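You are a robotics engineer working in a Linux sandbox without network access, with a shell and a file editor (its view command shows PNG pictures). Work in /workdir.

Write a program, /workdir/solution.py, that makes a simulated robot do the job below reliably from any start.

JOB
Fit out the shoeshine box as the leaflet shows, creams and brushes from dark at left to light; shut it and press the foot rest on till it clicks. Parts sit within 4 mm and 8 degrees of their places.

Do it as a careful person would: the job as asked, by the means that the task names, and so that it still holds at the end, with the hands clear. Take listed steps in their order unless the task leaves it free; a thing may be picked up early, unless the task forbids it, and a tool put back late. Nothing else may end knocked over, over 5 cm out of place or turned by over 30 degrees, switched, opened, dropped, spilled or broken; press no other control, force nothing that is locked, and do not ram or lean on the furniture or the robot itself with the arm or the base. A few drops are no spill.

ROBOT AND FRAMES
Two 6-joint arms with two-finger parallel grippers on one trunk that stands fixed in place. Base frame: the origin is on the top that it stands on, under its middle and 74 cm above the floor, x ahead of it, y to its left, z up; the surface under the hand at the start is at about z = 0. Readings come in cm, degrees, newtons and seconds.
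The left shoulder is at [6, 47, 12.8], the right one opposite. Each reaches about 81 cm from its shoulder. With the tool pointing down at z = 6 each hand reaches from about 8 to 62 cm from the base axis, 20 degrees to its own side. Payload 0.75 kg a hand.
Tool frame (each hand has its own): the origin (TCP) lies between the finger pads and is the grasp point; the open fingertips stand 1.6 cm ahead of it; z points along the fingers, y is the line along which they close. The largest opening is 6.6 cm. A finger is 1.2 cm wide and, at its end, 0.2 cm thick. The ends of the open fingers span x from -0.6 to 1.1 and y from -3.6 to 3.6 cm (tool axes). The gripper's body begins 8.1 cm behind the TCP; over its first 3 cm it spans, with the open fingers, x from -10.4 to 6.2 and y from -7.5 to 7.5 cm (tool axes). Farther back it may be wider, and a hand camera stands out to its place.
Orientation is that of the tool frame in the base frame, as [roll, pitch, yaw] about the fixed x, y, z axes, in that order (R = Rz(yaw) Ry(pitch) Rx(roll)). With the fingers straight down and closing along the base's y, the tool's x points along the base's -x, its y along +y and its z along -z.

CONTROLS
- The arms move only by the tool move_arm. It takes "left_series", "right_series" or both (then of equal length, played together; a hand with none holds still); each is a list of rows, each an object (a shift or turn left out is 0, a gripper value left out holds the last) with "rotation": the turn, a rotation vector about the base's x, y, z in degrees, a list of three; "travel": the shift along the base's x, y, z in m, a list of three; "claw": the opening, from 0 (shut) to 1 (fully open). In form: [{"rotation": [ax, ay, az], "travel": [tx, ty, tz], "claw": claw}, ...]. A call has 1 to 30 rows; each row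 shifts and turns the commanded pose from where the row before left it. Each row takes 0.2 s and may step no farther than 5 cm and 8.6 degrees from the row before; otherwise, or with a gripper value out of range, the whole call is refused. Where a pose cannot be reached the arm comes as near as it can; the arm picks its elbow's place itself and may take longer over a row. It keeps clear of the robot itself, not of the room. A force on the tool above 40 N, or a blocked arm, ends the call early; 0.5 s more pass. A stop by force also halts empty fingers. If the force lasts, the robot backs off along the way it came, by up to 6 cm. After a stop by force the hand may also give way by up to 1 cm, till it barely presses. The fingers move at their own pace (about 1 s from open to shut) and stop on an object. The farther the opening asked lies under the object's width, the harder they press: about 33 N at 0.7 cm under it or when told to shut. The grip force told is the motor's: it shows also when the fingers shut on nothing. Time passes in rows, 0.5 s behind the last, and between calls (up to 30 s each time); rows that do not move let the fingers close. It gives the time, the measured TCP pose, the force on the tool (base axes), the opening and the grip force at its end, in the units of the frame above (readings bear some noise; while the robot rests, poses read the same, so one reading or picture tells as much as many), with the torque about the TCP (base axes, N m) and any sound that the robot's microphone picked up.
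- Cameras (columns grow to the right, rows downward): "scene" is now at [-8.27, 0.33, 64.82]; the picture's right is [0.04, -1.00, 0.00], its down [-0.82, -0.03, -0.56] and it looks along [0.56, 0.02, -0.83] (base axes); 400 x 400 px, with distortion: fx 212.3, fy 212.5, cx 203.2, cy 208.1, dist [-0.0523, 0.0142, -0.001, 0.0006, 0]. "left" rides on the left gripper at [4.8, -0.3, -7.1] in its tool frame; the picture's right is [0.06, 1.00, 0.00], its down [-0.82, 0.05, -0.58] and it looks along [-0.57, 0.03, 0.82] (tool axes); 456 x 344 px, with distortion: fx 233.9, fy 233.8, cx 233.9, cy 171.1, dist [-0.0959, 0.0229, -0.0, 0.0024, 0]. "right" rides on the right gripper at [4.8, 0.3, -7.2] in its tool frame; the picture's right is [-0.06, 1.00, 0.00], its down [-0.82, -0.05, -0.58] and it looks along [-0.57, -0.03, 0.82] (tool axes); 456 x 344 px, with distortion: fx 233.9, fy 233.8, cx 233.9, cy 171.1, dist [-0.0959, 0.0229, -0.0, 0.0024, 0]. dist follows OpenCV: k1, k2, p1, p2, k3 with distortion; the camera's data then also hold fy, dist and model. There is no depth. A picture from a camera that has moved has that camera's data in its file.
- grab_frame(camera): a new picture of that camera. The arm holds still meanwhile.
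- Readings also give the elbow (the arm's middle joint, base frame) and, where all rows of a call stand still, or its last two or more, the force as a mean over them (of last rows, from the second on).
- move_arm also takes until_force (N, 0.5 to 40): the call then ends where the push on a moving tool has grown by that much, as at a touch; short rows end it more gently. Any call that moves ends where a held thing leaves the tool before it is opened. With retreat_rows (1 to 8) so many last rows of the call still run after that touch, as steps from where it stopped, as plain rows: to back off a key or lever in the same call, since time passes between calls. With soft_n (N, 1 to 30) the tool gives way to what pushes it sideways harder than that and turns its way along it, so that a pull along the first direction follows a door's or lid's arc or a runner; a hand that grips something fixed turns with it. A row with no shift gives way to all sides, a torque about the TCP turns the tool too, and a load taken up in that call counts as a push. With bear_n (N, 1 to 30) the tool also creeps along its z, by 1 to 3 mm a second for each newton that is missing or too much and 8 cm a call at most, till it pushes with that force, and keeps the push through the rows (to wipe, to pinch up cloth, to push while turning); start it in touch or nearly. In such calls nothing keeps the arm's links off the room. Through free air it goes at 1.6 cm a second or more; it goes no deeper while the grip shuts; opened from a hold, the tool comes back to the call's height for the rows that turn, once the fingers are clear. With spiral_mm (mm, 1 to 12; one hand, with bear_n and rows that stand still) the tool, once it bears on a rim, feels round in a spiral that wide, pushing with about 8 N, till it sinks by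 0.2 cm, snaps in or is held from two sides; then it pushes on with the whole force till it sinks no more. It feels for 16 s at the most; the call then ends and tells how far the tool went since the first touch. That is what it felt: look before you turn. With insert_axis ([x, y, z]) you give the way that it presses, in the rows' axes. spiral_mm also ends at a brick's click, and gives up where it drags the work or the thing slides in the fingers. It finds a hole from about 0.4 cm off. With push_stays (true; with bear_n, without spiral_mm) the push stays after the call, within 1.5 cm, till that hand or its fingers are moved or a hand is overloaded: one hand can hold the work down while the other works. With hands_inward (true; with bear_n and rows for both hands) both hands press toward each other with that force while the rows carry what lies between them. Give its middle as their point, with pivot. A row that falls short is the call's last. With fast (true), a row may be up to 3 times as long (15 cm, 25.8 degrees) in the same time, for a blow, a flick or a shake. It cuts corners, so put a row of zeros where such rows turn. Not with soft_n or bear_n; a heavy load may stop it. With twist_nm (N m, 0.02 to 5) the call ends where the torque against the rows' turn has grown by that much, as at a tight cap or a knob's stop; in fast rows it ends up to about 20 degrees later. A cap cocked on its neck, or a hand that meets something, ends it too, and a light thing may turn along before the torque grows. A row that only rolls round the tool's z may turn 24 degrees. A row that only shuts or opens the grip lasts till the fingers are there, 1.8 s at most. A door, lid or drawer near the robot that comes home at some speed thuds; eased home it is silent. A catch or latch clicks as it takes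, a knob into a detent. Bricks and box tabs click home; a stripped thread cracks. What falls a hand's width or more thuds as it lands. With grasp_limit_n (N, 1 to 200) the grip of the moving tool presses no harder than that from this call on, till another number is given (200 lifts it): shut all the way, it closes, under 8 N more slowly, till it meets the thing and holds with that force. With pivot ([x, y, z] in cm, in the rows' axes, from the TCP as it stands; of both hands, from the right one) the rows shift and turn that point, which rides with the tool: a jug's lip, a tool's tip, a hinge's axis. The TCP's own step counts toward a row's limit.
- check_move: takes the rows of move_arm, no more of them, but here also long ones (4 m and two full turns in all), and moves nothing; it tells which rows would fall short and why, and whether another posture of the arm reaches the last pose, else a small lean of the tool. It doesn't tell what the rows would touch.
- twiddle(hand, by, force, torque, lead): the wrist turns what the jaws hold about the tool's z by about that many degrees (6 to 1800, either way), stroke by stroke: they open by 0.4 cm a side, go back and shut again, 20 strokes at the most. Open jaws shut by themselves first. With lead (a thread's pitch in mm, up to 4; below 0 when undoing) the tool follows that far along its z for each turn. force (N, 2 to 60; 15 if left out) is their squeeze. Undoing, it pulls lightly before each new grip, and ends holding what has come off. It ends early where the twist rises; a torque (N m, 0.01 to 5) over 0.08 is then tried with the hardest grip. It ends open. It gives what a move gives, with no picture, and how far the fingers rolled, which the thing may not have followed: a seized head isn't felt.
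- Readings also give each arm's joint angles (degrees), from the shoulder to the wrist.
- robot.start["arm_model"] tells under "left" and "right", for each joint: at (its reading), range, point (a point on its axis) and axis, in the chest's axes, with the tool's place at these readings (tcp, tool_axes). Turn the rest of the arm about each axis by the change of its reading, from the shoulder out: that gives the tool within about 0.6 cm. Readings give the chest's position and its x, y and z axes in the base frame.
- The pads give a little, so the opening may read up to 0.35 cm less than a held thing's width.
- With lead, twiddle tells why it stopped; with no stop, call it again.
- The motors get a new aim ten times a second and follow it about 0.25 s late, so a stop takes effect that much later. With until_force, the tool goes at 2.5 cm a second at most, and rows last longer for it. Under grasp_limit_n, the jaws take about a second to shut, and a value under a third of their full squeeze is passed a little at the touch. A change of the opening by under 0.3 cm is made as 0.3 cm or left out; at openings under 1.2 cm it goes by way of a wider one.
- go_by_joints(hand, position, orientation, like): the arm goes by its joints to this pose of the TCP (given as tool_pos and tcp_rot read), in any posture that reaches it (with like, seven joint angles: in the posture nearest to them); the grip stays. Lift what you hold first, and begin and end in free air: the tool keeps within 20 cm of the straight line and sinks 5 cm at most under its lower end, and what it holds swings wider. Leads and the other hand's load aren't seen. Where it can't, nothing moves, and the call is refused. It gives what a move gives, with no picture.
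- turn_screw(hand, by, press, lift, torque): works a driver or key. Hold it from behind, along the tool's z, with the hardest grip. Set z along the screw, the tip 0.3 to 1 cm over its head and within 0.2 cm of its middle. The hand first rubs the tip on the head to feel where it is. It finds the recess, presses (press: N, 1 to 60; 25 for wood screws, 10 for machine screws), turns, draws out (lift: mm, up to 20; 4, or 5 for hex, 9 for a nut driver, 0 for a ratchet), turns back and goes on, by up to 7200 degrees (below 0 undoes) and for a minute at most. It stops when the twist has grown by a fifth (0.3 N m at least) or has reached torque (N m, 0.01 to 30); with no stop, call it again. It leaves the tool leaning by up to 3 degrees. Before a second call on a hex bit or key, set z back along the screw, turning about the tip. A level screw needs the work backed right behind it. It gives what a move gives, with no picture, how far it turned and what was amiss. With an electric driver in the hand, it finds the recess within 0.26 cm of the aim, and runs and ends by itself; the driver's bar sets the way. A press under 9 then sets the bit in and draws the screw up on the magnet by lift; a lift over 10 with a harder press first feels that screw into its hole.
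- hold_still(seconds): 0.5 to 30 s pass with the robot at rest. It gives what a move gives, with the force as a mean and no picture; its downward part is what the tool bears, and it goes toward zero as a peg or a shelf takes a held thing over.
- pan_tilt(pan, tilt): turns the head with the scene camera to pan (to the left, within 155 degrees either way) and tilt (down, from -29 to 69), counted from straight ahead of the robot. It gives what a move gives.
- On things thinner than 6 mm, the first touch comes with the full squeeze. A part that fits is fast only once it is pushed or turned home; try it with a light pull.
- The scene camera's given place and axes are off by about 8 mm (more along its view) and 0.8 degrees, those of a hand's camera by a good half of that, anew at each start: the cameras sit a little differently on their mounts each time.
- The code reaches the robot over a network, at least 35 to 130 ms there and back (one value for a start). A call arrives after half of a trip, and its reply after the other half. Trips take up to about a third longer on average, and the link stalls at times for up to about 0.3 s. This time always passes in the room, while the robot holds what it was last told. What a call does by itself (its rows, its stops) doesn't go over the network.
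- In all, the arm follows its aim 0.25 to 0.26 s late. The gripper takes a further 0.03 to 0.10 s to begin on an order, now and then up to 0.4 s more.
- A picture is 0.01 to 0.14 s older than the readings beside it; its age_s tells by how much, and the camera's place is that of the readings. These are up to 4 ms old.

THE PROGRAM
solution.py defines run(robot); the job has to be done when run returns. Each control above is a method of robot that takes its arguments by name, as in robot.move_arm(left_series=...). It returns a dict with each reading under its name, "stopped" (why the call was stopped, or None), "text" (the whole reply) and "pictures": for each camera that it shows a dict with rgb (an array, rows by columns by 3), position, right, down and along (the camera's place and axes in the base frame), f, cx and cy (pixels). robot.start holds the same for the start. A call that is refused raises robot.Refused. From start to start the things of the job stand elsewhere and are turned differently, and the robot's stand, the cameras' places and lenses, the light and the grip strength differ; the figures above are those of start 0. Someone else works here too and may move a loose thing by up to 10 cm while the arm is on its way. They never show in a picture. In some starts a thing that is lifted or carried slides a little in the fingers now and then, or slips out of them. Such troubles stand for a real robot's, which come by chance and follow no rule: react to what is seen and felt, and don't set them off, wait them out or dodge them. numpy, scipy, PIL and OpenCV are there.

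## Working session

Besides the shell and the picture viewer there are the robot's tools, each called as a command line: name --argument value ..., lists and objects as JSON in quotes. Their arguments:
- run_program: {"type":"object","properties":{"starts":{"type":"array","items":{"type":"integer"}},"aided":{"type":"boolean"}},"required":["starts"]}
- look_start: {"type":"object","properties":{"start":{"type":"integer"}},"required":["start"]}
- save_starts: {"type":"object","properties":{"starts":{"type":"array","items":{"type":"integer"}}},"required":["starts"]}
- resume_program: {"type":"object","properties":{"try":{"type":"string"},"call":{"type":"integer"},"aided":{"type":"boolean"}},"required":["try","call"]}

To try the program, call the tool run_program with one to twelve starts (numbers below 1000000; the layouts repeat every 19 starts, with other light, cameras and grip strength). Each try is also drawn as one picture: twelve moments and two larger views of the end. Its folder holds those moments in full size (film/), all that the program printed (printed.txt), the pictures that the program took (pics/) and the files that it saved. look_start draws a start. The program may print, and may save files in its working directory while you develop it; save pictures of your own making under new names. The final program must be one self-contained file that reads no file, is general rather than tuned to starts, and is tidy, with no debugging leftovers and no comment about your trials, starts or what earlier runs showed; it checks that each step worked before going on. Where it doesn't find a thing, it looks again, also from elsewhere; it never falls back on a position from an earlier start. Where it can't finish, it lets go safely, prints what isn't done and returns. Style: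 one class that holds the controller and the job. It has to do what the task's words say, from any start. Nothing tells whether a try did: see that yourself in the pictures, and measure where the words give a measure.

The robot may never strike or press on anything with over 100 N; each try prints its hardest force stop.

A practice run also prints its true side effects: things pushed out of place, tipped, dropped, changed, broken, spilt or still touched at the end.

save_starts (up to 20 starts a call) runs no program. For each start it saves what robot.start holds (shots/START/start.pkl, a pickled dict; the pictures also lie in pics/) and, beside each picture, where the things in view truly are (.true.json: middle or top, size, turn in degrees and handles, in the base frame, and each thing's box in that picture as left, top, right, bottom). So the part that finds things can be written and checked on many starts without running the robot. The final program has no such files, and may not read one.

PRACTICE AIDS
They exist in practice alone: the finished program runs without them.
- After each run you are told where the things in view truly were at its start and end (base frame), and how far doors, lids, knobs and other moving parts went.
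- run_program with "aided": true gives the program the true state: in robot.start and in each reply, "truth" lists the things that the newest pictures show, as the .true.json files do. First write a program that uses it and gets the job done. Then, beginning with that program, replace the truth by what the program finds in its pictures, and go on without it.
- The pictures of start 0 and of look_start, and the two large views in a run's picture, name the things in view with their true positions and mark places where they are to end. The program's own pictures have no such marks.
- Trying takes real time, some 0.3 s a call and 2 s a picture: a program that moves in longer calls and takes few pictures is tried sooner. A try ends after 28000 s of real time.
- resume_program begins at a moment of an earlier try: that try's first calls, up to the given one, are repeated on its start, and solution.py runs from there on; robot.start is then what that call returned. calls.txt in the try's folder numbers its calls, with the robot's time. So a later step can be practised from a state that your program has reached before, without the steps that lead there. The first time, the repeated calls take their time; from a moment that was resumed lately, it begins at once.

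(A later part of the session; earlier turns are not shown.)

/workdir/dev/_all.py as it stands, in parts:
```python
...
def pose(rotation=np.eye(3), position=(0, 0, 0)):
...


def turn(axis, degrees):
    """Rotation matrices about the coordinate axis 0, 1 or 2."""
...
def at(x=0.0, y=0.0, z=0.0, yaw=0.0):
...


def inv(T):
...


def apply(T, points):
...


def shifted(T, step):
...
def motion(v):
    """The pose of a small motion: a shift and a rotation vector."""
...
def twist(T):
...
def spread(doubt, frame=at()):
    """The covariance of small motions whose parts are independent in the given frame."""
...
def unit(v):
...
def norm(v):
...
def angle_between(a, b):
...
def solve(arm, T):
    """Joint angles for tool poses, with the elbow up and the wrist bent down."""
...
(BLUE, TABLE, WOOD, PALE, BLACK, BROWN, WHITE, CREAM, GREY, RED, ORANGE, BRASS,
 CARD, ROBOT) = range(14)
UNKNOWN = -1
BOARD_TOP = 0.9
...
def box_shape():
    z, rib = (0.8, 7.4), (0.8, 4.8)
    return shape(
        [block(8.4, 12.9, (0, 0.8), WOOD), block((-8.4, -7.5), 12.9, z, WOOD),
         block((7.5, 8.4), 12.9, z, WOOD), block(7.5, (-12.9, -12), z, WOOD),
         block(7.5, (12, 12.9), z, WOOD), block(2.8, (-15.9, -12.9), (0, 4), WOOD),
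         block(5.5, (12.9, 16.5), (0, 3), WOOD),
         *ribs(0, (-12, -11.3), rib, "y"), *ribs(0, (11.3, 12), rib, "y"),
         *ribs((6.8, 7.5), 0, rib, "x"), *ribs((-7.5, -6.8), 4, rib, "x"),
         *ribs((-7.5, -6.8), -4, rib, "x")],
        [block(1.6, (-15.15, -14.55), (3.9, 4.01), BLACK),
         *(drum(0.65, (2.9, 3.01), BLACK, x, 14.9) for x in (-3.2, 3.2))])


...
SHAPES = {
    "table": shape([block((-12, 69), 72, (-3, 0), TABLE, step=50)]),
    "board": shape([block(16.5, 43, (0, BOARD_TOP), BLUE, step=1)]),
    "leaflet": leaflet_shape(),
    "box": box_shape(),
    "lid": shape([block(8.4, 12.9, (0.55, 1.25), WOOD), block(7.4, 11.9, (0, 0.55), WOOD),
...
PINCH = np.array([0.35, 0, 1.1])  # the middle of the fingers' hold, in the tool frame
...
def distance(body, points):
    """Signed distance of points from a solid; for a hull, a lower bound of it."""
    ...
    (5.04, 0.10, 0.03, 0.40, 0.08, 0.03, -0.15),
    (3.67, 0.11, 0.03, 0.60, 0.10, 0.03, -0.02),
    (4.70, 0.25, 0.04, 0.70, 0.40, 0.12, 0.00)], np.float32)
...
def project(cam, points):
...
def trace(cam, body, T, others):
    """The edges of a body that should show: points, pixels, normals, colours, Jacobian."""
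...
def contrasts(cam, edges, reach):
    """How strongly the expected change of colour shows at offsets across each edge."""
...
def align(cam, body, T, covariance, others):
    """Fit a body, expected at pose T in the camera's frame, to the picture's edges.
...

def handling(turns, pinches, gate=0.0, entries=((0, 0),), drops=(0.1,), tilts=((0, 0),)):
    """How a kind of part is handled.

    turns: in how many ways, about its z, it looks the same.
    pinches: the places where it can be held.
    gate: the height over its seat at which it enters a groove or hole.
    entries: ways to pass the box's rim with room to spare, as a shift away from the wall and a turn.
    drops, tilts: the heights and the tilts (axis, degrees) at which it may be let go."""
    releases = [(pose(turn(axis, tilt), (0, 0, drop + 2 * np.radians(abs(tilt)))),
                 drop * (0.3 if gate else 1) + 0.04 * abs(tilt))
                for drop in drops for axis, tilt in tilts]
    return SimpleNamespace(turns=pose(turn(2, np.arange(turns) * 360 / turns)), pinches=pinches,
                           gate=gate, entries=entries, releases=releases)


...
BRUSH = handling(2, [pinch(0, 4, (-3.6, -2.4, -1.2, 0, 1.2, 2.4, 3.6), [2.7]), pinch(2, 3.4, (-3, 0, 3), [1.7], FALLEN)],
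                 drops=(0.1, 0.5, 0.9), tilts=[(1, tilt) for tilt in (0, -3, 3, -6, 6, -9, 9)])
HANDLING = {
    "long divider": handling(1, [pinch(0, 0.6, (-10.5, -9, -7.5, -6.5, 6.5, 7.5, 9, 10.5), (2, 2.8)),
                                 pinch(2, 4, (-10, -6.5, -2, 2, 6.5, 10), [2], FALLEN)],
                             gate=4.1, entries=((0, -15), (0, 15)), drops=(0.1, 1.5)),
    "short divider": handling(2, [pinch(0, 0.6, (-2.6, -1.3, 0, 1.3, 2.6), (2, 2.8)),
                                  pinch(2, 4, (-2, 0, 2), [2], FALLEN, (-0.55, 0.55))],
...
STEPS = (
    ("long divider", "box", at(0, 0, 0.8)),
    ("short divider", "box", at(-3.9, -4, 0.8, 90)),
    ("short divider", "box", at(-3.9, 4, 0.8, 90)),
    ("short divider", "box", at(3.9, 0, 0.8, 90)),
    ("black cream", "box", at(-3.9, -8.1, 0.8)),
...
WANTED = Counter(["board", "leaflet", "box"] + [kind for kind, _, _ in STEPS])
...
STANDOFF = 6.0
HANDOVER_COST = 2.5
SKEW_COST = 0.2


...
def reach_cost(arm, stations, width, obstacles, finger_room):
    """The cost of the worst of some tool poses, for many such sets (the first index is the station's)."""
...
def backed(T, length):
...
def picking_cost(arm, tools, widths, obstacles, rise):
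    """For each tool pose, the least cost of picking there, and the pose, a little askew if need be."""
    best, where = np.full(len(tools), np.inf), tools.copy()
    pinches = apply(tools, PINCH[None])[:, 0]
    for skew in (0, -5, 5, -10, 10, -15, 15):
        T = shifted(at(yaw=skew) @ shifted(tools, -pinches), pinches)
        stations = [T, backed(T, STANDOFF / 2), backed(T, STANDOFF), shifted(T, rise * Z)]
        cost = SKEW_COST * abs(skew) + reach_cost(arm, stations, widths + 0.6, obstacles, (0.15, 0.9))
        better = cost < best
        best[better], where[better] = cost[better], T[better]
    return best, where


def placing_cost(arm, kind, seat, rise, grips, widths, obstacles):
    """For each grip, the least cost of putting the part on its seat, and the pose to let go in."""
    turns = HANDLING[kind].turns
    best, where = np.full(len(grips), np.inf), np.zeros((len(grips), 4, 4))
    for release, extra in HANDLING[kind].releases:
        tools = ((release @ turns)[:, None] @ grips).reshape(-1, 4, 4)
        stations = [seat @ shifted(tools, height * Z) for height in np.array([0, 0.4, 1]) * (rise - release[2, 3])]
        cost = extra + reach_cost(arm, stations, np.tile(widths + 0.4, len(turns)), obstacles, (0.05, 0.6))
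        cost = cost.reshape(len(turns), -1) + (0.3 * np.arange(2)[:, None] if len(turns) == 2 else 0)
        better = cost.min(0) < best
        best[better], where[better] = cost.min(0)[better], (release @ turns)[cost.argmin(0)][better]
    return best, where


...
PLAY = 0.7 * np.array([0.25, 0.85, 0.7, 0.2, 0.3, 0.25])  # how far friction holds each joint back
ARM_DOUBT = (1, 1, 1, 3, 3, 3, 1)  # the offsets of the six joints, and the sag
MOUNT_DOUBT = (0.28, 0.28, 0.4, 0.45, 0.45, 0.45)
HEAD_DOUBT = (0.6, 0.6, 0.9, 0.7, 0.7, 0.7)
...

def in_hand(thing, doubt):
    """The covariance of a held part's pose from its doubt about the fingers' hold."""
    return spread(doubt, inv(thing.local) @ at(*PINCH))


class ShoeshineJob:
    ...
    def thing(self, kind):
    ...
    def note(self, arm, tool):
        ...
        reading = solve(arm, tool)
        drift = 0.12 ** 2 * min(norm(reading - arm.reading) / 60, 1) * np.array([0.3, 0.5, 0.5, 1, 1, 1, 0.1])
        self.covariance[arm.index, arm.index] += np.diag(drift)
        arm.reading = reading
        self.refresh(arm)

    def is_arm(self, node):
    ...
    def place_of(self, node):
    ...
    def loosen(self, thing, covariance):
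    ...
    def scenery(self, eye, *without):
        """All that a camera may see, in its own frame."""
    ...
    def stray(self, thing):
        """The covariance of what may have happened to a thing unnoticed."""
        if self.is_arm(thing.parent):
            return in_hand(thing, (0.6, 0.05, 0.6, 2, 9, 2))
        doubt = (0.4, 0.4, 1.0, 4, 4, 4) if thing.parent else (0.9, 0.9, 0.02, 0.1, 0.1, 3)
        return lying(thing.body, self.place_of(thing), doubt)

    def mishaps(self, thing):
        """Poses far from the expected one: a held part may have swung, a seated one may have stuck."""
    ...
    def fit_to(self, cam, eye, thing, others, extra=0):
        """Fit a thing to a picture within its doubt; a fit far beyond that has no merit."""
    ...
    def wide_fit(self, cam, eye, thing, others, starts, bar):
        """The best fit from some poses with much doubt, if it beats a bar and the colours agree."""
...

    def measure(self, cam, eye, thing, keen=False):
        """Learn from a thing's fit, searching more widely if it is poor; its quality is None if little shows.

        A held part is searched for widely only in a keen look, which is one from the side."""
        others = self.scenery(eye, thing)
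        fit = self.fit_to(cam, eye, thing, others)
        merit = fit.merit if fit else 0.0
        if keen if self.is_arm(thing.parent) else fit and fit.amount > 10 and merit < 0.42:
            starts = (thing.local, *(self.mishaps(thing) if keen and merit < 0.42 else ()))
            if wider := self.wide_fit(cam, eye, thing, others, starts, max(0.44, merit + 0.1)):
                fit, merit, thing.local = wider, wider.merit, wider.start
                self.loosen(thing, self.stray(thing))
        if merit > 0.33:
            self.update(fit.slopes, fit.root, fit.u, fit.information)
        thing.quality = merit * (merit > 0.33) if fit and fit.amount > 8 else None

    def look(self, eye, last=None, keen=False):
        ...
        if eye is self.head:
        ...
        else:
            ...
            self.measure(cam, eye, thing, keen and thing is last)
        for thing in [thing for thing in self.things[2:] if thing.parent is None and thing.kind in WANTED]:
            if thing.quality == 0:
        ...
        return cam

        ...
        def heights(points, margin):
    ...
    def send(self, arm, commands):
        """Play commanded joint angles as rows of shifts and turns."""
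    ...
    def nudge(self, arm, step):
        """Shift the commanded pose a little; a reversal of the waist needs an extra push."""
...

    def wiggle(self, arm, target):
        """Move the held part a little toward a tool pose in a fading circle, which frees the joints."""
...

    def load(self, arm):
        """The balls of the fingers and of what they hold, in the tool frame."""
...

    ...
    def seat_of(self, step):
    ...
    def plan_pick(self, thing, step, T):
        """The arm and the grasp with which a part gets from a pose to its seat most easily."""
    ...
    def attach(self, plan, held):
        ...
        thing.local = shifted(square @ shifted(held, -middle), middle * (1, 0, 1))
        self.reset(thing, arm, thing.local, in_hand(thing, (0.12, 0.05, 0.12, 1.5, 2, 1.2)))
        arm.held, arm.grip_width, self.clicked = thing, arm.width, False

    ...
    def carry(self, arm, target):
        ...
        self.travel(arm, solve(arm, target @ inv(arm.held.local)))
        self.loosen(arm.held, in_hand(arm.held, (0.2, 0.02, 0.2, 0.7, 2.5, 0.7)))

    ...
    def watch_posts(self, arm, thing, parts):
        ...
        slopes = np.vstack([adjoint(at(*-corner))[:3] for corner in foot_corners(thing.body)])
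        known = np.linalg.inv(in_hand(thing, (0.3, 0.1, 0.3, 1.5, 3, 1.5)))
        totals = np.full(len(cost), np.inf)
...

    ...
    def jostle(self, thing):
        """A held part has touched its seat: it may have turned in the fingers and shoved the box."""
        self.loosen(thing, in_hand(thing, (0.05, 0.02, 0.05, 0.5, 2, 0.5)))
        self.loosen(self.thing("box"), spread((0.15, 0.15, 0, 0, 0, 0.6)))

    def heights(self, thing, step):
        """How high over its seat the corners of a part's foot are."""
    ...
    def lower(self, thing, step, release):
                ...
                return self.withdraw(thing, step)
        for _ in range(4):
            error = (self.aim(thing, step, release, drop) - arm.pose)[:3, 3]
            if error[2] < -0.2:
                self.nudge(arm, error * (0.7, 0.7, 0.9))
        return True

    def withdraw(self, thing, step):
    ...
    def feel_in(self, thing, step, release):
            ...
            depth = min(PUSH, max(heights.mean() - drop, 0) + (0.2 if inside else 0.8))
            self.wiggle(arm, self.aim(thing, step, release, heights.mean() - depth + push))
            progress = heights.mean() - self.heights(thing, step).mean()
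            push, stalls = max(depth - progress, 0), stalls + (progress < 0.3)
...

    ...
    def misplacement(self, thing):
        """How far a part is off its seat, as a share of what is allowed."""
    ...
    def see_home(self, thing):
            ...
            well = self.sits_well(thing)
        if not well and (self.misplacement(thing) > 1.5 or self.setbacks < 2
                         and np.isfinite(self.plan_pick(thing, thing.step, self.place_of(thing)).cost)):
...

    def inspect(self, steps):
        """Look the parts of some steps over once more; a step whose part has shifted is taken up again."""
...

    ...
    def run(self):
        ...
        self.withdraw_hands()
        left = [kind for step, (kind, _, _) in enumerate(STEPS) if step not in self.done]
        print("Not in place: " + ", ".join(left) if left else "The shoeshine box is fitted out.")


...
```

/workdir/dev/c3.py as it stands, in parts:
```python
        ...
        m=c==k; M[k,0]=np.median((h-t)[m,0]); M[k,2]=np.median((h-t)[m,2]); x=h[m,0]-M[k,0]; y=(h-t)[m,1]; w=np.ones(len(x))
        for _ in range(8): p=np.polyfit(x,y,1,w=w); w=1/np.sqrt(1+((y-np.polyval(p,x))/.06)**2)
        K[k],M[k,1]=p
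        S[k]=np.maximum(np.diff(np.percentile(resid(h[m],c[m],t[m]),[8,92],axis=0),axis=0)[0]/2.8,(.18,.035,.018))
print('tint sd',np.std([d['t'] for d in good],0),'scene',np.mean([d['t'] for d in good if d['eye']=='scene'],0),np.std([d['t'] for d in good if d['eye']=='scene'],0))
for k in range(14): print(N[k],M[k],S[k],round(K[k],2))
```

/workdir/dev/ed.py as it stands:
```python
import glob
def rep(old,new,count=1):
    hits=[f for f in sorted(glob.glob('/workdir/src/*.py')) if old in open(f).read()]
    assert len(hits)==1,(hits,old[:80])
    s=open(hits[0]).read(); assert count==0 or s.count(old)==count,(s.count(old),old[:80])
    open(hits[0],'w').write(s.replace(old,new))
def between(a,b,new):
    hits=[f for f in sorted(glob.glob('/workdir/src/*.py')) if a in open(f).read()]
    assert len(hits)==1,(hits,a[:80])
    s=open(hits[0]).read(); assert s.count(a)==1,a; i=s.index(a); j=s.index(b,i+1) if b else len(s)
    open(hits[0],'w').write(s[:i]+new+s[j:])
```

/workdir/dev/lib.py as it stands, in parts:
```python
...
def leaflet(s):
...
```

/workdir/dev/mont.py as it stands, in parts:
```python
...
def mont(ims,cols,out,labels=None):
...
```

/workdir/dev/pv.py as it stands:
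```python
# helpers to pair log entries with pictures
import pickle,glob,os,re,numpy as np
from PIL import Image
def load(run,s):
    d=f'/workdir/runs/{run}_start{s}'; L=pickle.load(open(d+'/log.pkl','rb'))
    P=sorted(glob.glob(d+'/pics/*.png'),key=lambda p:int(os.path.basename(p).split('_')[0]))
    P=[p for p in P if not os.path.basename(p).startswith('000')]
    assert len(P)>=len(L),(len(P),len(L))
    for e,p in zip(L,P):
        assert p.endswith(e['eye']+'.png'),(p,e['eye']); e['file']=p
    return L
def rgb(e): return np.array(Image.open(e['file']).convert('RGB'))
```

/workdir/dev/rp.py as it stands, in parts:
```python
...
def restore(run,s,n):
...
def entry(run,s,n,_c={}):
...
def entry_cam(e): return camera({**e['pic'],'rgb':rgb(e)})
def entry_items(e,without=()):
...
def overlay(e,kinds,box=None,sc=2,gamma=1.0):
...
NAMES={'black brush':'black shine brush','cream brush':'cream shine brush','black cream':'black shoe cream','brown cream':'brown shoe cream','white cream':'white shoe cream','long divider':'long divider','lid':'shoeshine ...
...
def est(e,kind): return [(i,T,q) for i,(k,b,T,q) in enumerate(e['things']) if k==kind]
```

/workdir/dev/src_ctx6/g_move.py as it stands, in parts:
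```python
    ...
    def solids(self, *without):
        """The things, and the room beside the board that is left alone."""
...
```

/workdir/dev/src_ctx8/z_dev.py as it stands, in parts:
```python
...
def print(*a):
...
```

```bash
cd /workdir/dev && python3 - <<'E'
from ed import *
rep("""BRASS,
 CARD, ROBOT) = range(14)""","""BRASS,
 CARD, HOLE, ROBOT) = range(15)""")
rep("(3.9, 4.01), BLACK)","(3.9, 4.01), HOLE)")
rep("(2.9, 3.01), BLACK, x","(2.9, 3.01), HOLE, x")
rep("""    (3.67, 0.11, 0.03, 0.60""","""    (3.50, 0.80, -0.02, 0.55, 0.20, 0.06, -0.10),
    (3.67, 0.11, 0.03, 0.60""")
E
cat > q6.py <<'E'
# hole edge residuals
from q2 import *
R=collections.defaultdict(list); cols=[]
for s in (18,19,32,40,41,43):
    for e in [e for e in load('019',s) if e['step']>=10 and e['eye']!='scene']:
        cam=entry_cam(e); i,T,q=est(e,'box')[0]; oth=entry_items(e,[i])
        f=align(cam,SHAPES['box'],inv(e['C'])@T,spread([.05]*3+[.3]*3),oth)
        if not f or f.quality<.5: continue
        E=trace(cam,SHAPES['box'],f.pose,oth); off,con,w=contrasts(cam,E,4)
        k=(con*np.exp(-.5*(off/3)**2)).argmax(1); pk=con[np.arange(len(k)),k]
        for p,d,o,h,c,rg,J in zip(E.point,E.direction,off[k],pk,E.colour.T,E.rng,E.jacobian):
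            if HOLE in c and h>.15:
                if p[1]>0: ctr=np.array([np.sign(p[0])*3.2,14.9]); n=unit(p[:2]-ctr); R['hole %d'%np.sign(p[0])].append((*n,o/(J[:2]@n),abs(J[:2]@n)))
                else: n=np.array([np.sign(p[0]),0]) if abs(d[1])>.5 else np.array([0,np.sign(p[1]+14.85)]); R['slot'].append((*n,o/(J[:2]@n),abs(J[:2]@n)))
for k,v in R.items():
    v=np.array(v); v=v[(v[:,3]>6)&(np.abs(v[:,2])<.3)]; A=np.c_[v[:,:2],np.abs(v[:,:2])] if k=='slot' else np.c_[v[:,:2],np.ones(len(v))]
    print(k,len(v),np.linalg.lstsq(A,v[:,2],rcond=None)[0].round(3),v[:,2].std())
E
python3 q6.py
```

```text
hole -1 2311 [-0.02  0.01  0.  ] 0.05408882767036657
hole 1 3267 [ 0.01  0.01 -0.01] 0.0334258812978141
slot 180 [-0.01  0.01  0.01  0.  ] 0.02619871525476507
```

```bash
cd /workdir/dev && cat > q7.py <<'E'
from rp import *
L=load('019',19)
for e in L:
    if 226<=e['n']<=282 and e['last']=='short divider':
        ts=[t for t in e['truth'] or [] if t['name']=='short divider' and t['centre'][0]>48]
        c=[(i,T) for i,T,q in est(e,'short divider') if T[0,3]>48]
        i,T=c[0]; cam=entry_cam(e); body=SHAPES['short divider']
        f=align(cam,body,inv(e['C'])@T,spread([.1,.1,.1,2,2,3],at(*body.centre)),entry_items(e,[i]))
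        if not f: continue
        T2=e['C']@f.pose; yaw=lambda T:(np.degrees(np.arctan2(T[1,0],T[0,0]))+180)%180-90
        post=f.root@np.linalg.inv(np.eye(6)+f.information)@f.root.T
        print(e['n'],e['eye'],'true yaw',ts and (ts[0]['yaw']%180-90,ts[0]['tilt']),'est %.1f refit %.1f q%.2f a%.0f'%(yaw(T),yaw(T2),f.quality,f.amount),'sd',np.sqrt(np.diag(post))[3:].round(1),'arm err',e['arms'][1][5].round(1))
E
python3 q7.py
```

```text
228 left true yaw (0.0, 0) est -1.1 refit -3.1 q0.65 a42 sd [0.7 1.9 2.1] arm err [-0.4 -0.5 -0.1  1.1 -0.   1.   0.3]
229 right true yaw (0.0, 0) est -0.9 refit -1.0 q0.76 a14 sd [1.3 1.5 1.5] arm err [-0.4 -0.5 -0.   1.  -0.2  1.   0.3]
232 left true yaw (1.0, 0) est -0.8 refit -1.9 q0.64 a47 sd [0.9 1.6 1.9] arm err [-0.4 -0.5 -0.   1.  -0.2  1.   0.3]
233 right true yaw (1.0, 0) est -0.5 refit -0.5 q0.86 a16 sd [1.3 1.2 1.5] arm err [-0.5 -0.5 -0.   1.  -0.3  1.   0.3]
237 left true yaw (0.0, 0) est -0.8 refit -1.3 q0.70 a46 sd [1.  1.5 2.1] arm err [-0.5 -0.5 -0.   1.  -0.3  1.   0.3]
238 right true yaw (1.0, 0) est -0.8 refit -1.0 q0.65 a13 sd [1.3 1.5 1.5] arm err [-0.5 -0.5 -0.   1.  -0.3  0.9  0.3]
240 left true yaw (1.0, 1) est -0.3 refit -0.7 q0.72 a43 sd [1.  1.5 2. ] arm err [-0.5 -0.5 -0.   1.  -0.3  0.9  0.3]
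241 right true yaw (1.0, 1) est -0.4 refit -0.6 q0.76 a11 sd [1.3 1.5 1.5] arm err [-0.5 -0.5 -0.   1.  -0.3  0.9  0.3]
243 left true yaw (1.0, 1) est -0.6 refit -1.0 q0.71 a42 sd [1.  1.5 2. ] arm err [-0.5 -0.5 -0.   1.  -0.3  0.9  0.3]
244 right true yaw (1.0, 1) est -0.7 refit -0.9 q0.80 a11 sd [1.3 1.5 1.5] arm err [-0.5 -0.5 -0.   1.  -0.3  0.9  0.3]
246 left true yaw (1.0, 1) est -0.4 refit -0.9 q0.71 a43 sd [1.  1.5 2. ] arm err [-0.5 -0.5 -0.   1.  -0.3  0.9  0.3]
247 right true yaw (1.0, 1) est -0.6 refit -0.8 q0.85 a14 sd [1.3 1.3 1.5] arm err [-0.5 -0.5 -0.   1.  -0.3  0.9  0.3]
249 left true yaw (1.0, 1) est -0.3 refit -0.8 q0.73 a42 sd [1.  1.5 2. ] arm err [-0.5 -0.5 -0.   1.  -0.3  0.9  0.3]
250 right true yaw (1.0, 1) est -0.3 refit -0.4 q0.84 a14 sd [1.3 1.2 1.5] arm err [-0.5 -0.5  0.   1.  -0.3  0.9  0.3]
252 left true yaw (1.0, 1) est -0.2 refit -0.5 q0.73 a42 sd [1.  1.5 1.9] arm err [-0.5 -0.5  0.   1.  -0.3  0.9  0.3]
253 right true yaw (1.0, 1) est -0.2 refit -0.3 q0.84 a14 sd [1.3 1.2 1.5] arm err [-0.5 -0.5 -0.   1.  -0.3  0.9  0.3]
255 left true yaw (3.0, 2) est -0.2 refit -0.6 q0.60 a46 sd [0.9 1.6 2. ] arm err [-0.5 -0.5 -0.   1.1 -0.3  0.9  0.3]
256 right true yaw (3.0, 2) est -0.1 refit 0.2 q0.84 a16 sd [1.4 1.2 1.5] arm err [-0.5 -0.5  0.   1.1 -0.3  0.9  0.3]
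260 left true yaw (3.0, 3) est -0.5 refit -0.6 q0.79 a46 sd [0.8 1.5 1.8] arm err [-0.5 -0.5  0.   1.1 -0.3  0.9  0.3]
261 right true yaw (3.0, 3) est -0.3 refit -0.2 q0.78 a15 sd [1.3 1.3 1.5] arm err [-0.5 -0.5  0.   1.1 -0.3  0.8  0.3]
263 left true yaw (2.0, 3) est -0.5 refit -0.8 q0.76 a44 sd [0.9 1.5 1.9] arm err [-0.5 -0.5  0.   1.1 -0.3  0.8  0.3]
264 right true yaw (2.0, 3) est -0.6 refit -0.7 q0.83 a14 sd [1.3 1.3 1.5] arm err [-0.5 -0.5  0.   1.1 -0.3  0.8  0.3]
266 left true yaw (2.0, 3) est -0.1 refit -0.7 q0.80 a43 sd [0.9 1.5 1.9] arm err [-0.5 -0.5  0.   1.1 -0.3  0.8  0.3]
267 right true yaw (2.0, 3) est -0.1 refit -0.1 q0.83 a14 sd [1.3 1.2 1.5] arm err [-0.5 -0.5  0.   1.1 -0.3  0.8  0.3]
269 left true yaw (2.0, 3) est -0.3 refit -1.0 q0.79 a43 sd [0.9 1.5 1.9] arm err [-0.5 -0.5  0.   1.1 -0.3  0.8  0.3]
270 right true yaw (2.0, 3) est -0.3 refit -0.3 q0.82 a14 sd [1.3 1.2 1.5] arm err [-0.4 -0.5  0.   1.1 -0.3  0.8  0.3]
272 left true yaw (2.0, 3) est -0.9 refit -1.4 q0.79 a43 sd [0.9 1.5 1.9] arm err [-0.4 -0.5  0.   1.1 -0.3  0.8  0.3]
273 right true yaw (2.0, 3) est -0.8 refit -0.8 q0.79 a14 sd [1.3 1.2 1.5] arm err [-0.4 -0.5  0.   1.1 -0.3  0.8  0.3]
275 left true yaw (2.0, 3) est -0.3 refit -1.2 q0.80 a43 sd [0.9 1.5 1.9] arm err [-0.4 -0.5  0.   1.1 -0.3  0.8  0.3]
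276 right true yaw (2.0, 3) est -0.4 refit -0.5 q0.82 a14 sd [1.3 1.2 1.5] arm err [-0.4 -0.5  0.   1.1 -0.3  0.8  0.3]
278 left true yaw (4.0, 3) est -0.1 refit 0.0 q0.66 a44 sd [0.7 1.7 1.9] arm err [-0.4 -0.5  0.   1.1 -0.3  0.8  0.3]
279 right true yaw (4.0, 3) est 0.2 refit 0.4 q0.89 a19 sd [1.4 1.1 1.5] arm err [-0.5 -0.5  0.   1.1 -0.3  0.8  0.3]
```

```bash
cd /workdir/dev && python3 - <<'E'
from rp import *
ims=[];N=[]
for n in (232,233,278,279):
    e=entry('019',19,n); cam=entry_cam(e); i,T=[(i,T) for i,T,q in est(e,'short divider') if T[0,3]>48][0]
    c=project(cam,apply(inv(e['C'])@T,np.array([0,0,2.])))[0].astype(int); x,y=max(c[0]-65,0),max(c[1]-65,0)
    ims.append(overlay(e,['short divider','box'],(x,y,x+130,y+130),sc=5)); N.append(str(n))
    print(n,[t for t in e['truth'] if t['name']=='short divider' and t['centre'][0]>48 or t['name'] in('shoeshine box','long divider')])
mont(ims,2,'../pics/m.png',N)
E
```

```text
232 [{'name': 'long divider', 'centre': [47.0, -0.6, 3.7], 'size': [23.8, 2.0, 4.0], 'yaw': 90.0, 'tilt': 0, 'foot_top_z': [1.7, 5.7]}, {'name': 'short divider', 'centre': [50.9, -0.6, 9.2], 'size': [0.6, 7.0, 4.0], 'yaw': -89.0, 'tilt': 0, 'foot_top_z': [7.1, 11.2]}, {'name': 'shoeshine box', 'centre': [47.0, -0.2, 4.6], 'size': [32.4, 16.8, 7.4], 'yaw': 90.0, 'tilt': 0, 'foot_top_z': [0.9, 8.3]}]
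233 [{'name': 'long divider', 'centre': [47.0, -0.6, 3.7], 'size': [23.8, 2.0, 4.0], 'yaw': 90.0, 'tilt': 0, 'foot_top_z': [1.7, 5.7]}, {'name': 'short divider', 'centre': [50.9, -0.6, 9.2], 'size': [0.6, 7.0, 4.0], 'yaw': -89.0, 'tilt': 0, 'foot_top_z': [7.1, 11.2]}, {'name': 'shoeshine box', 'centre': [47.0, -0.2, 4.6], 'size': [32.4, 16.8, 7.4], 'yaw': 90.0, 'tilt': 0, 'foot_top_z': [0.9, 8.3]}]
278 [{'name': 'long divider', 'centre': [47.1, -0.6, 3.7], 'size': [23.8, 2.0, 4.0], 'yaw': 90.0, 'tilt': 0, 'foot_top_z': [1.7, 5.7]}, {'name': 'short divider', 'centre': [51.0, -0.3, 9.7], 'size': [0.6, 7.0, 4.0], 'yaw': -86.0, 'tilt': 3, 'foot_top_z': [7.6, 11.7]}, {'name': 'shoeshine box', 'centre': [47.1, -0.2, 4.6], 'size': [32.4, 16.8, 7.4], 'yaw': 90.0, 'tilt': 0, 'foot_top_z': [0.9, 8.3]}]
279 [{'name': 'long divider', 'centre': [47.1, -0.6, 3.7], 'size': [23.8, 2.0, 4.0], 'yaw': 90.0, 'tilt': 0, 'foot_top_z': [1.7, 5.7]}, {'name': 'short divider', 'centre': [51.0, -0.3, 9.7], 'size': [0.6, 7.0, 4.0], 'yaw': -86.0, 'tilt': 3, 'foot_top_z': [7.6, 11.7]}, {'name': 'shoeshine box', 'centre': [47.1, -0.2, 4.6], 'size': [32.4, 16.8, 7.4], 'yaw': 90.0, 'tilt': 0, 'foot_top_z': [0.9, 8.3]}]
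```

View /workdir/pics/m.png

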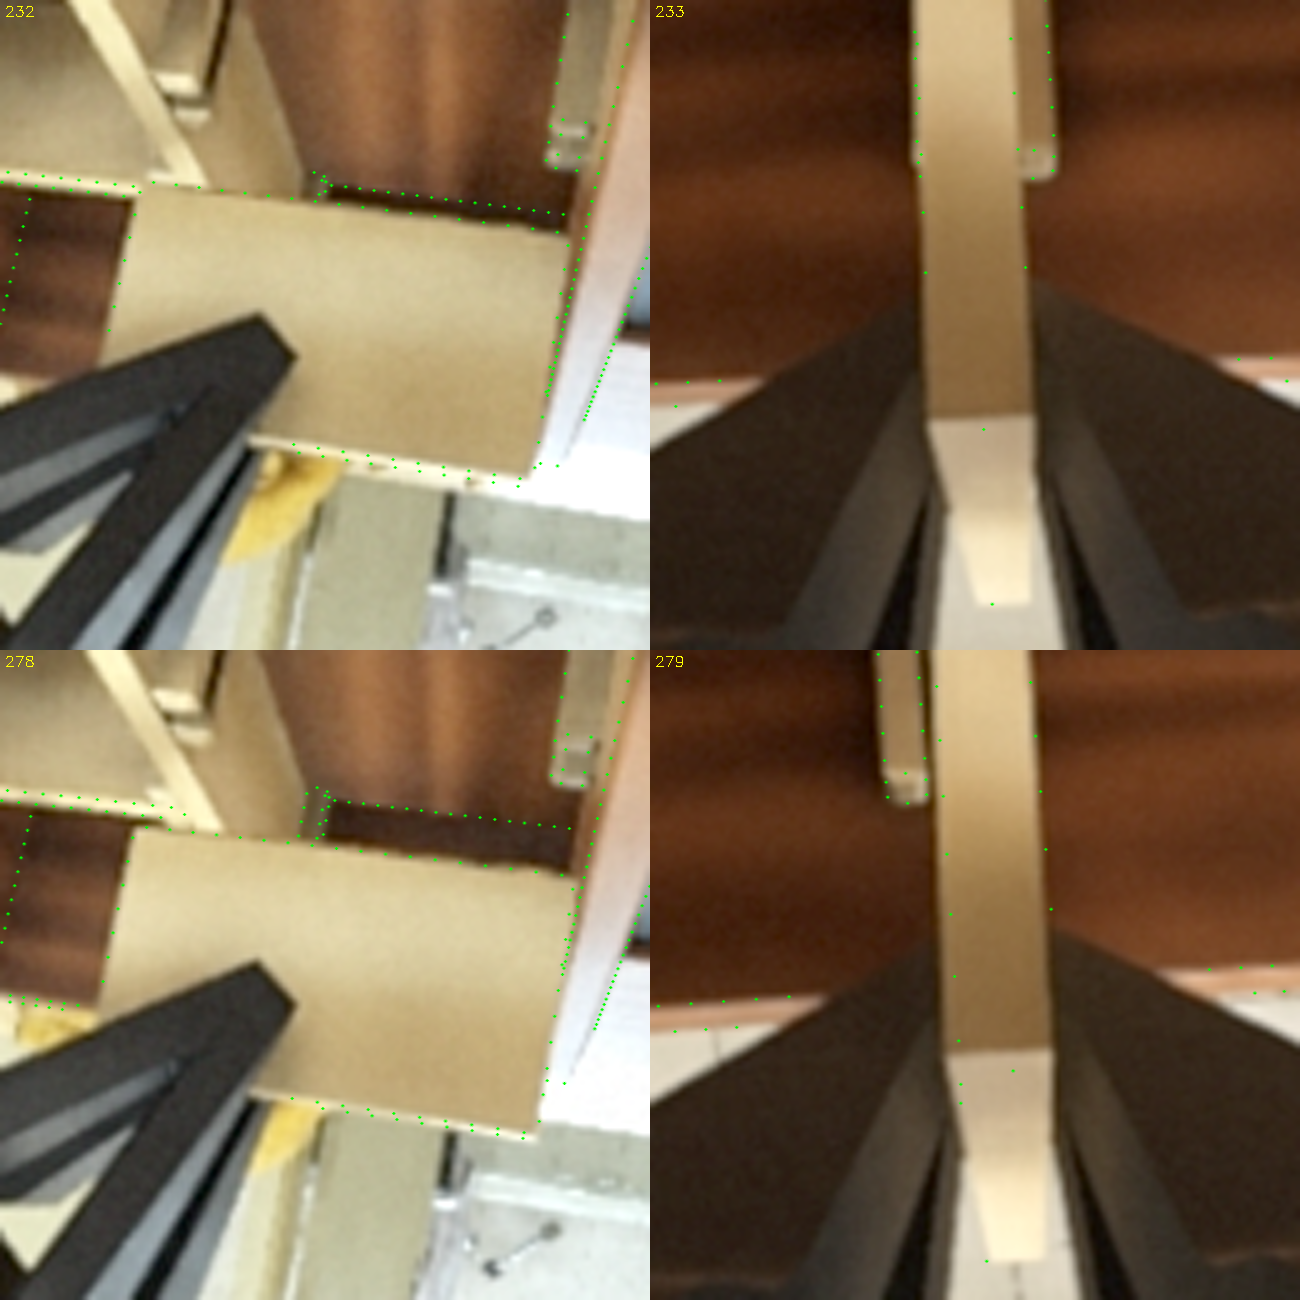

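```bash
cd /workdir/dev && cat > q8.py <<'E'
from rp import *
import collections
R=collections.defaultdict(list)
for run,starts in (('019',(18,19,32,40,41,42,43,44)),('018',(17,18,19,21,27,32))):
 for s in starts:
  for e in load(run,s):
    k=e['last']
    if k not in('short divider','long divider','shoe horn','foot rest','lid','black brush','cream brush'): continue
    for a,arm in enumerate(e['arms']):
      for i,T,q in est(e,k):
        loc=inv(arm[2])@T; ax=1 if k=='shoe horn' else 0; n=loc[:3,ax]*np.sign(loc[1,ax])
        w=2*SHAPES[k].half[ax] if 'divider' not in k else .6; w=4 if k in('foot rest','lid') else w
        if abs(arm[1]-w)>.3 or angle_between(n,Y)>12 or distance(SHAPES[k].solids[2 if k=='lid' else 0],apply(inv(loc),PINCH[None]))[0]>.3: continue
        c=apply(T,SHAPES[k].centre)[0]; ts=[t for t in e['truth'] or [] if t['name']==NAMES[k] and norm(t['centre']-c)<1.5]
        if not ts or ts[0]['tilt']>8: continue
        sq=arm[2]@motion(np.r_[0,0,0,np.degrees(np.cross(n,Y))])@loc
        yaw=lambda T:(np.degrees(np.arctan2(T[1,0],T[0,0]))-ts[0]['yaw']+45)%90-45
        R[k].append((yaw(T),yaw(sq),angle_between(n,Y),s,e['n']))
for k,v in R.items():
    v=np.array(v); print('%-14s n%4d yaw err rms est %.2f square %.2f | p95 %.1f %.1f | out of square mean %.1f max %.1f'%(k,len(v),*np.sqrt((v[:,:2]**2).mean(0)),*np.percentile(np.abs(v[:,:2]),95,axis=0),v[:,2].mean(),v[:,2].max()))
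    if k=='short divider':
        for s in np.unique(v[:,3]): u=v[v[:,3]==s]; print('   ',s,len(u),np.sqrt((u[:,:3]**2).mean(0)))
E
python3 q8.py
```

```text
long divider   n 173 yaw err rms est 0.44 square 0.66 | p95 0.9 1.3 | out of square mean 0.8 max 2.0
short divider  n 551 yaw err rms est 2.75 square 0.73 | p95 6.1 1.3 | out of square mean 2.2 max 7.5
    17.0 33 [0.21 0.33 0.61]
    18.0 28 [0.3  0.52 0.58]
    19.0 217 [4.33 0.93 5.03]
    21.0 29 [0.51 0.74 0.78]
    27.0 27 [0.44 0.49 0.53]
    32.0 62 [0.53 0.65 0.94]
    40.0 33 [0.48 0.83 0.85]
    41.0 27 [1.01 0.73 0.96]
    42.0 33 [0.47 0.35 0.7 ]
    43.0 33 [0.52 0.35 0.89]
    44.0 29 [0.53 0.27 0.7 ]
black brush    n  81 yaw err rms est 0.97 square 1.01 | p95 1.9 1.8 | out of square mean 0.8 max 2.3
cream brush    n  70 yaw err rms est 0.69 square 0.92 | p95 1.3 1.9 | out of square mean 0.8 max 2.7
lid            n  97 yaw err rms est 0.66 square 0.62 | p95 1.2 1.0 | out of square mean 0.4 max 1.7
foot rest      n  11 yaw err rms est 0.27 square 0.32 | p95 0.4 0.5 | out of square mean 0.1 max 0.2
shoe horn      n 100 yaw err rms est 1.25 square 0.68 | p95 2.1 1.1 | out of square mean 0.9 max 1.8
```

```bash
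cd /workdir/dev && python3 - <<'E'
from ed import *
rep('''def in_hand(thing, doubt):
    """The covariance of a held part's pose from its doubt about the fingers' hold."""
    return spread(doubt, inv(thing.local) @ at(*PINCH))
''','''def in_hand(thing, slide, swing, rock=0.0):
    """The covariance of a held part's pose: it may slide and swing between the pads, and rock if it is round."""
    rock += 0.3 * swing * (thing.body.solids[0].form == "drum")
    return spread((slide, 0.06 * rock, slide, rock, swing, rock), inv(thing.local) @ at(*PINCH))
''')
rep('''            return in_hand(thing, (0.6, 0.05, 0.6, 2, 9, 2))
        doubt = (0.4, 0.4, 1.0, 4, 4, 4) if thing.parent else (0.9, 0.9, 0.02, 0.1, 0.1, 3)
''','''            return in_hand(thing, 0.6, 9)
        if thing.parent and HANDLING[thing.kind].gate:
            return spread((0.15, 0.15, 1.0, 4, 1.5, 1), at(*thing.body.centre))
        doubt = (0.4, 0.4, 1.0, 4, 4, 4) if thing.parent else (0.9, 0.9, 0.02, 0.1, 0.1, 3)
''')
rep("in_hand(thing, (0.12, 0.05, 0.12, 1.5, 2, 1.2))","in_hand(thing, 0.12, 2, 0.7)")
rep("in_hand(arm.held, (0.2, 0.02, 0.2, 0.7, 2.5, 0.7))","in_hand(arm.held, 0.2, 2.5, 0.15)")
rep("in_hand(thing, (0.3, 0.1, 0.3, 1.5, 3, 1.5))","in_hand(thing, 0.3, 3, 1.5)")
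rep('''        """A held part has touched its seat: it may have turned in the fingers and shoved the box."""
        self.loosen(thing, in_hand(thing, (0.05, 0.02, 0.05, 0.5, 2, 0.5)))
''','''        """A held part has touched its seat: it may have turned in the fingers, bent the arm and shoved the box."""
        self.loosen(thing, in_hand(thing, 0.05, 2))
        self.loosen(thing.parent, np.diag(0.3 * DRIFT))
''')
rep('''        drift = 0.12 ** 2 * min(norm(reading - arm.reading) / 60, 1) * np.array([0.3, 0.5, 0.5, 1, 1, 1, 0.1])
        self.covariance[arm.index, arm.index] += np.diag(drift)
''','''        self.loosen(arm, np.diag(DRIFT * min(norm(reading - arm.reading) / 60, 1)))
''')
rep('''MOUNT_DOUBT =''','''DRIFT = 0.12 ** 2 * np.array([0.3, 0.5, 0.5, 1, 1, 1, 0.1])  # the variance that a long move adds to these
MOUNT_DOUBT =''')
between('''    def measure(self, cam, eye, thing, keen=False):''','''        if merit > 0.33:''','''    def measure(self, cam, eye, thing, keen=False):
        """Learn from a thing's fit, searching more widely if it is poor; its quality is None if little shows.

        Held and seated parts are searched for widely only in a keen look, one that is taken for their sake."""
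        others = self.scenery(eye, thing)
        fit = self.fit_to(cam, eye, thing, others)
        merit = fit.merit if fit else 0.0
        poor = fit and fit.amount > 10 and merit < 0.42
        if keen and self.is_arm(thing.parent) or poor and (keen or self.may_wander(thing, eye)):
            starts = (thing.local, *(self.mishaps(thing) if keen and merit < 0.42 else ()))
            bar = max(0.44, merit + 0.1) if keen else max(0.55, merit + 0.2)
            if wider := self.wide_fit(cam, eye, thing, others, starts, bar):
                fit, merit, thing.local = wider, wider.merit, wider.start
                self.loosen(thing, self.stray(thing))
''')
rep('''    def measure(self, cam''','''    def may_wander(self, thing, eye):
        """Whether a thing is loose and this camera could tell where it has gone; only the head sees all the leaflet."""
        return thing.parent is None and thing.kind != "board" and (thing.kind != "leaflet" or eye is self.head)

    def measure(self, cam''')
rep("for thing in [thing for thing in self.things[2:] if thing.parent is None and thing.kind in WANTED]:",
    "for thing in [thing for thing in self.things if thing.kind in WANTED and self.may_wander(thing, eye)]:")
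# lower
rep('''        for _ in range(4):
            error = (self.aim(thing, step, release, drop) - arm.pose)[:3, 3]
            if error[2] < -0.2:
                self.nudge(arm, error * (0.7, 0.7, 0.9))
        return True
''','''        for _ in range(8):
            error = (self.aim(thing, step, release, drop) - arm.pose)[:3, 3]
            if error[2] > -0.2 and norm(error[:2]) < 0.1:
                break
            self.nudge(arm, error * (0.7, 0.7, 0.9 * (error[2] < -0.2)))
        return True
''')
rep('''drops=(0.1,), tilts=((0, 0),)):''','''drops=(0.1,), tilts=(0,)):''')
rep('''    drops, tilts: the heights and the tilts (axis, degrees) at which it may be let go."""
    releases = [(pose(turn(axis, tilt), (0, 0, drop + 2 * np.radians(abs(tilt)))),
                 drop * (0.3 if gate else 1) + 0.04 * abs(tilt))
                for drop in drops for axis, tilt in tilts]''','''    drops, tilts: the heights and the tilts about y at which it may be let go; it lands toward its tilt."""
    releases = [(pose(turn(1, tilt), (-0.02 * tilt, 0, drop + 2 * np.radians(abs(tilt)))),
                 drop * (0.3 if gate else 1) + 0.04 * abs(tilt))
                for drop in drops for tilt in tilts]''')
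rep("tilts=[(1, tilt) for tilt in (0, -3, 3, -6, 6, -9, 9)])","tilts=(0, -3, 3, -6, 6, -9, 9))")
# yaw search
between('''    def wiggle(self, arm, target):''','''    def load(self, arm):''','''    def wiggle(self, arm, target, twirl):
        """Move the held part a little toward a tool pose in a fading circle, which frees the joints.

        On the way it is turned to and fro about the vertical by twirl degrees."""
        foot, aim = (apply(T, arm.held.local[:3, 3])[0] for T in (arm.pose, target))
        goal = shifted(at(yaw=twist(target @ inv(arm.pose))[5]) @ shifted(arm.pose, -foot), aim)
        goal[:2, 3] = 0.7 * goal[:2, 3] + 0.3 * arm.pose[:2, 3]
        step = solve(arm, goal) - arm.angles - arm.side * PLAY
        turning = solve(arm, shifted(at(yaw=twirl) @ shifted(arm.pose, -foot), foot)) - arm.angles
        rates = (solve(arm, shifted(arm.pose, 0.1 * np.array([X, Y]))) - arm.angles).T @ (10, 10j)
        time = np.arange(1, 17)[:, None] / 16
        swing = (0.15 * (1 - time) * rates + (1.6 - 0.6 * time) * PLAY * rates / np.abs(rates)) * (time < 1)
        self.send(arm, arm.command + step * np.minimum(2.5 * time, 1) + turning * np.sin(2 * np.pi * time)
                  + (swing * np.exp(6.4j * np.pi * time)).real)
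        arm.side = np.zeros(6)

''')
rep('''            self.wiggle(arm, self.aim(thing, step, release, heights.mean() - depth + push))
''','''            twirl = min(stalls, 2) * (-1) ** stalls * np.degrees(0.06 / max(*thing.body.half[:2], 2))
            self.wiggle(arm, self.aim(thing, step, release, heights.mean() - depth + push), twirl)
''')
between('''    """For each tool pose, the least cost of picking there''','''def placing_cost''','''    """For each tool pose, the least cost of picking there, and the pose, a little askew if need be."""
    best, where = np.full(len(tools), np.inf), tools.copy()
    pinches = apply(tools, PINCH[None])[:, 0]
    for skew, extra in SKEWS:
        k = np.nonzero(best > extra)[0]
        T = shifted(skew @ shifted(tools[k], -pinches[k]), pinches[k])
        stations = [T, backed(T, STANDOFF / 2), backed(T, STANDOFF), shifted(T, rise * Z)]
        cost = extra + reach_cost(arm, stations, widths[k] + 0.6, obstacles, (0.15, 0.9))
        better = cost < best[k]
        best[k[better]], where[k[better]] = cost[better], T[better]
    return best, where


''')
rep('''SKEW_COST = 0.2
''','''# How the hand may differ from a true grasp, and at what cost.
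SKEWS = ([(at(yaw=angle), 0.2 * abs(angle)) for angle in (0, -5, 5, -10, 10, -15, 15)]
         + [(pose(turn(axis, angle), 0.4 * Z), 4.0) for axis in (0, 1) for angle in (-8, 8)])
''')
between('''        if not well and (self.misplacement(thing) > 1.5''','''    def inspect(self''','''        if not well and self.setbacks < 2 * self.misplacement(thing) and (
                self.misplacement(thing) > 3 or np.isfinite(self.plan_pick(thing, thing.step, self.place_of(thing)).cost)):
            thing.step = None
            raise RuntimeError(f"the {thing.kind} does not sit right")

''')
rep('''        left = [kind for step, (kind, _, _) in enumerate(STEPS) if step not in self.done]
''','''        well = {thing.step for thing in self.things if thing.step in self.done and self.misplacement(thing) < 1.3}
        left = [kind for step, (kind, _, _) in enumerate(STEPS) if step not in well]
''')
E
grep -h -E "slipped|Setback" ../runs/01[6-9]_start*/dev.txt | sort | uniq -c | sort -rn | head -30; grep -c "" ../runs/019_start44/dev.txt; ls ../runs/019_start44/*.pkl | xargs -n1 basename | tr '\n' ' '
```

```text
     41 ## Setback: no way to get the black brush to its place
     12 ## Setback: no free way for the right arm
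     10 ## Setback: not found: short divider
      8 ## Setback: no way to get the short divider to its place
      6 ## Setback: not found: black brush, dauber
      5 ## Setback: the left arm cannot move straight there
      5 ## Setback: the fingers missed the foot rest
      4 ## Setback: the black brush does not sit right
      3 ## Setback: the short divider does not go in
      3 ## Setback: not where it was: leaflet
      2 ## Setback: the short divider has slipped out of the fingers
      2 ## Setback: the left arm was stopped: out of reach
      2 ## Setback: not found: dauber
      2 ## Setback: no free way for the left arm
      1 ## Setback: the white cream does not sit right
      1 ## Setback: the short divider is not on its seat
      1 ## Setback: the short divider does not sit right
      1 ## Setback: the right arm was stopped: out of reach
      1 ## Setback: the right arm is held back
      1 ## Setback: the right arm cannot move straight there
      1 ## Setback: the long divider has slipped out of the fingers
      1 ## Setback: the long divider does not go in
      1 ## Setback: the left arm was stopped: stopped in row 4 (left hand): the force on the tool passed its limit at 41 N (the readings are from after the stop); the commanded pose is now the measured one
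      1 ## Setback: the left arm was stopped: stopped in row 3 (left hand): the force on the tool passed its limit at 44 N (the readings are from after the stop); the commanded pose is now the measured one
      1 ## Setback: the left arm was stopped: stopped in row 19 (left hand): the force on the tool passed its limit at 40 N (the readings are from after the stop); the commanded pose is now the measured one
      1 ## Setback: the left arm was stopped: stopped in row 18 (left hand): the arm was blocked (upper arm on something outside); the commanded pose is now the measured one
      1 ## Setback: the foot rest is not on its seat
      1 ## Setback: the foot rest has slipped out of the fingers
      1 ## Setback: the foot rest has not clicked
      1 ## Setback: the foot rest does not sit right
352
ckpt150.pkl ckpt191.pkl ckpt222.pkl ckpt294.pkl ckpt324.pkl ckpt351.pkl ckpt403.pkl ckpt405.pkl ckpt406.pkl ckpt407.pkl ckpt408.pkl ckpt409.pkl ckpt410.pkl ckpt411.pkl ckpt412.pkl ckpt42.pkl ckpt93.pkl log.pkl moves.pkl 
```

```bash
cd /workdir/dev && python3 - <<'E'
from rp import *
job=restore('019',44,405); job.setbacks=0
t=job.thing('black brush'); print(twist(inv(job.seat_of(7))@job.place_of(t)))
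for d in ((0,0),(.4,-.6),(.8,-.6),(.8,0),(0,-.6)):
    t0=time.time(); T=shifted(job.place_of(t),(*d,0)); p=job.plan_pick(t,7,T); print(d,p.cost,p.arm.name,twist(p.tool@inv(p.grip)),round(time.time()-t0,1))
job=restore('019',41,sorted(int(f.split('ckpt')[1][:-4]) for f in glob.glob('../runs/019_start41/ckpt*'))[11])
print(job.done)
for t in job.things:
    if t.step is not None:
        p=job.plan_pick(t,t.step,job.place_of(t)); print(t.kind,'%.2f'%p.cost,p.arm.name,twist(p.tool@inv(p.grip)))
E
grep -l "slipped" ../runs/01[4-9]_start*/dev.txt
```

```text
[ -0.48   0.3    0.01  -0.05   0.11 179.76]
(0, 0) inf left [-0. -0.  0.  0.  0.  0.] 3.4
(0.4, -0.6) inf left [0. 0. 0. 0. 0. 0.] 1.5
(0.8, -0.6) inf left [-0. -0.  0.  0.  0.  0.] 1.5
(0.8, 0) inf left [-0.  0.  0.  0.  0.  0.] 1.5
(0, -0.6) inf left [-0.  0.  0.  0.  0.  0.] 1.5
{0, 1, 2, 3, 4, 5, 6, 7, 8}
cream brush inf left [-0.  0. -0.  0.  0.  0.]
black cream 2.01 right [-0. -0.  0. -0. -0.  0.]
brown cream 0.70 right [ 0.  0.  0. -0. -0. -0.]
short divider inf left [ 0. -0.  0.  0.  0.  0.]
short divider inf left [ 0. -0.  0.  0.  0.  0.]
long divider 6.47 right [-0.39 -0.01  0.41 -0.12  8.    0.01]
white cream 2.01 left [ 0.  0.  0.  0. -0. -0.]
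black brush inf left [-0. -0.  0.  0.  0.  0.]
short divider inf left [0. 0. 0. 0. 0. 0.]
../runs/018_start18/dev.txt
../runs/018_start19/dev.txt
../runs/018_start27/dev.txt
../runs/019_start18/dev.txt
../runs/019_start32/dev.txt
```

```bash
cd /workdir/dev && python3 - <<'E'
from rp import *
for sk in ((10,.3),(13,.3),(16,0),(16,.3),(20,0)):
  SKEWS[7:]=[(pose(turn(axis, angle), sk[1] * Z), 4.0) for axis in (1,) for angle in (-sk[0], sk[0])]
  job=restore('019',41,sorted(int(f.split('ckpt')[1][:-4]) for f in glob.glob('../runs/019_start41/ckpt*'))[11]); job.setbacks=0
  for t in job.things:
    if 'brush' in t.kind:
        print(sk,t.kind,['%.1f'%job.plan_pick(t,t.step,shifted(job.seat_of(t.step),(*d,0))).cost for d in ((-.4,.3),(0,0),(.4,-.3))])
E
```

```text
(10, 0.3) cream brush ['inf', 'inf', 'inf']
(10, 0.3) black brush ['inf', 'inf', 'inf']
(13, 0.3) cream brush ['inf', 'inf', 'inf']
(13, 0.3) black brush ['inf', 'inf', 'inf']
(16, 0) cream brush ['inf', 'inf', 'inf']
(16, 0) black brush ['inf', 'inf', 'inf']
(16, 0.3) cream brush ['inf', 'inf', 'inf']
(16, 0.3) black brush ['inf', 'inf', 'inf']
(20, 0) cream brush ['inf', 'inf', 'inf']
(20, 0) black brush ['inf', 'inf', 'inf']
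```

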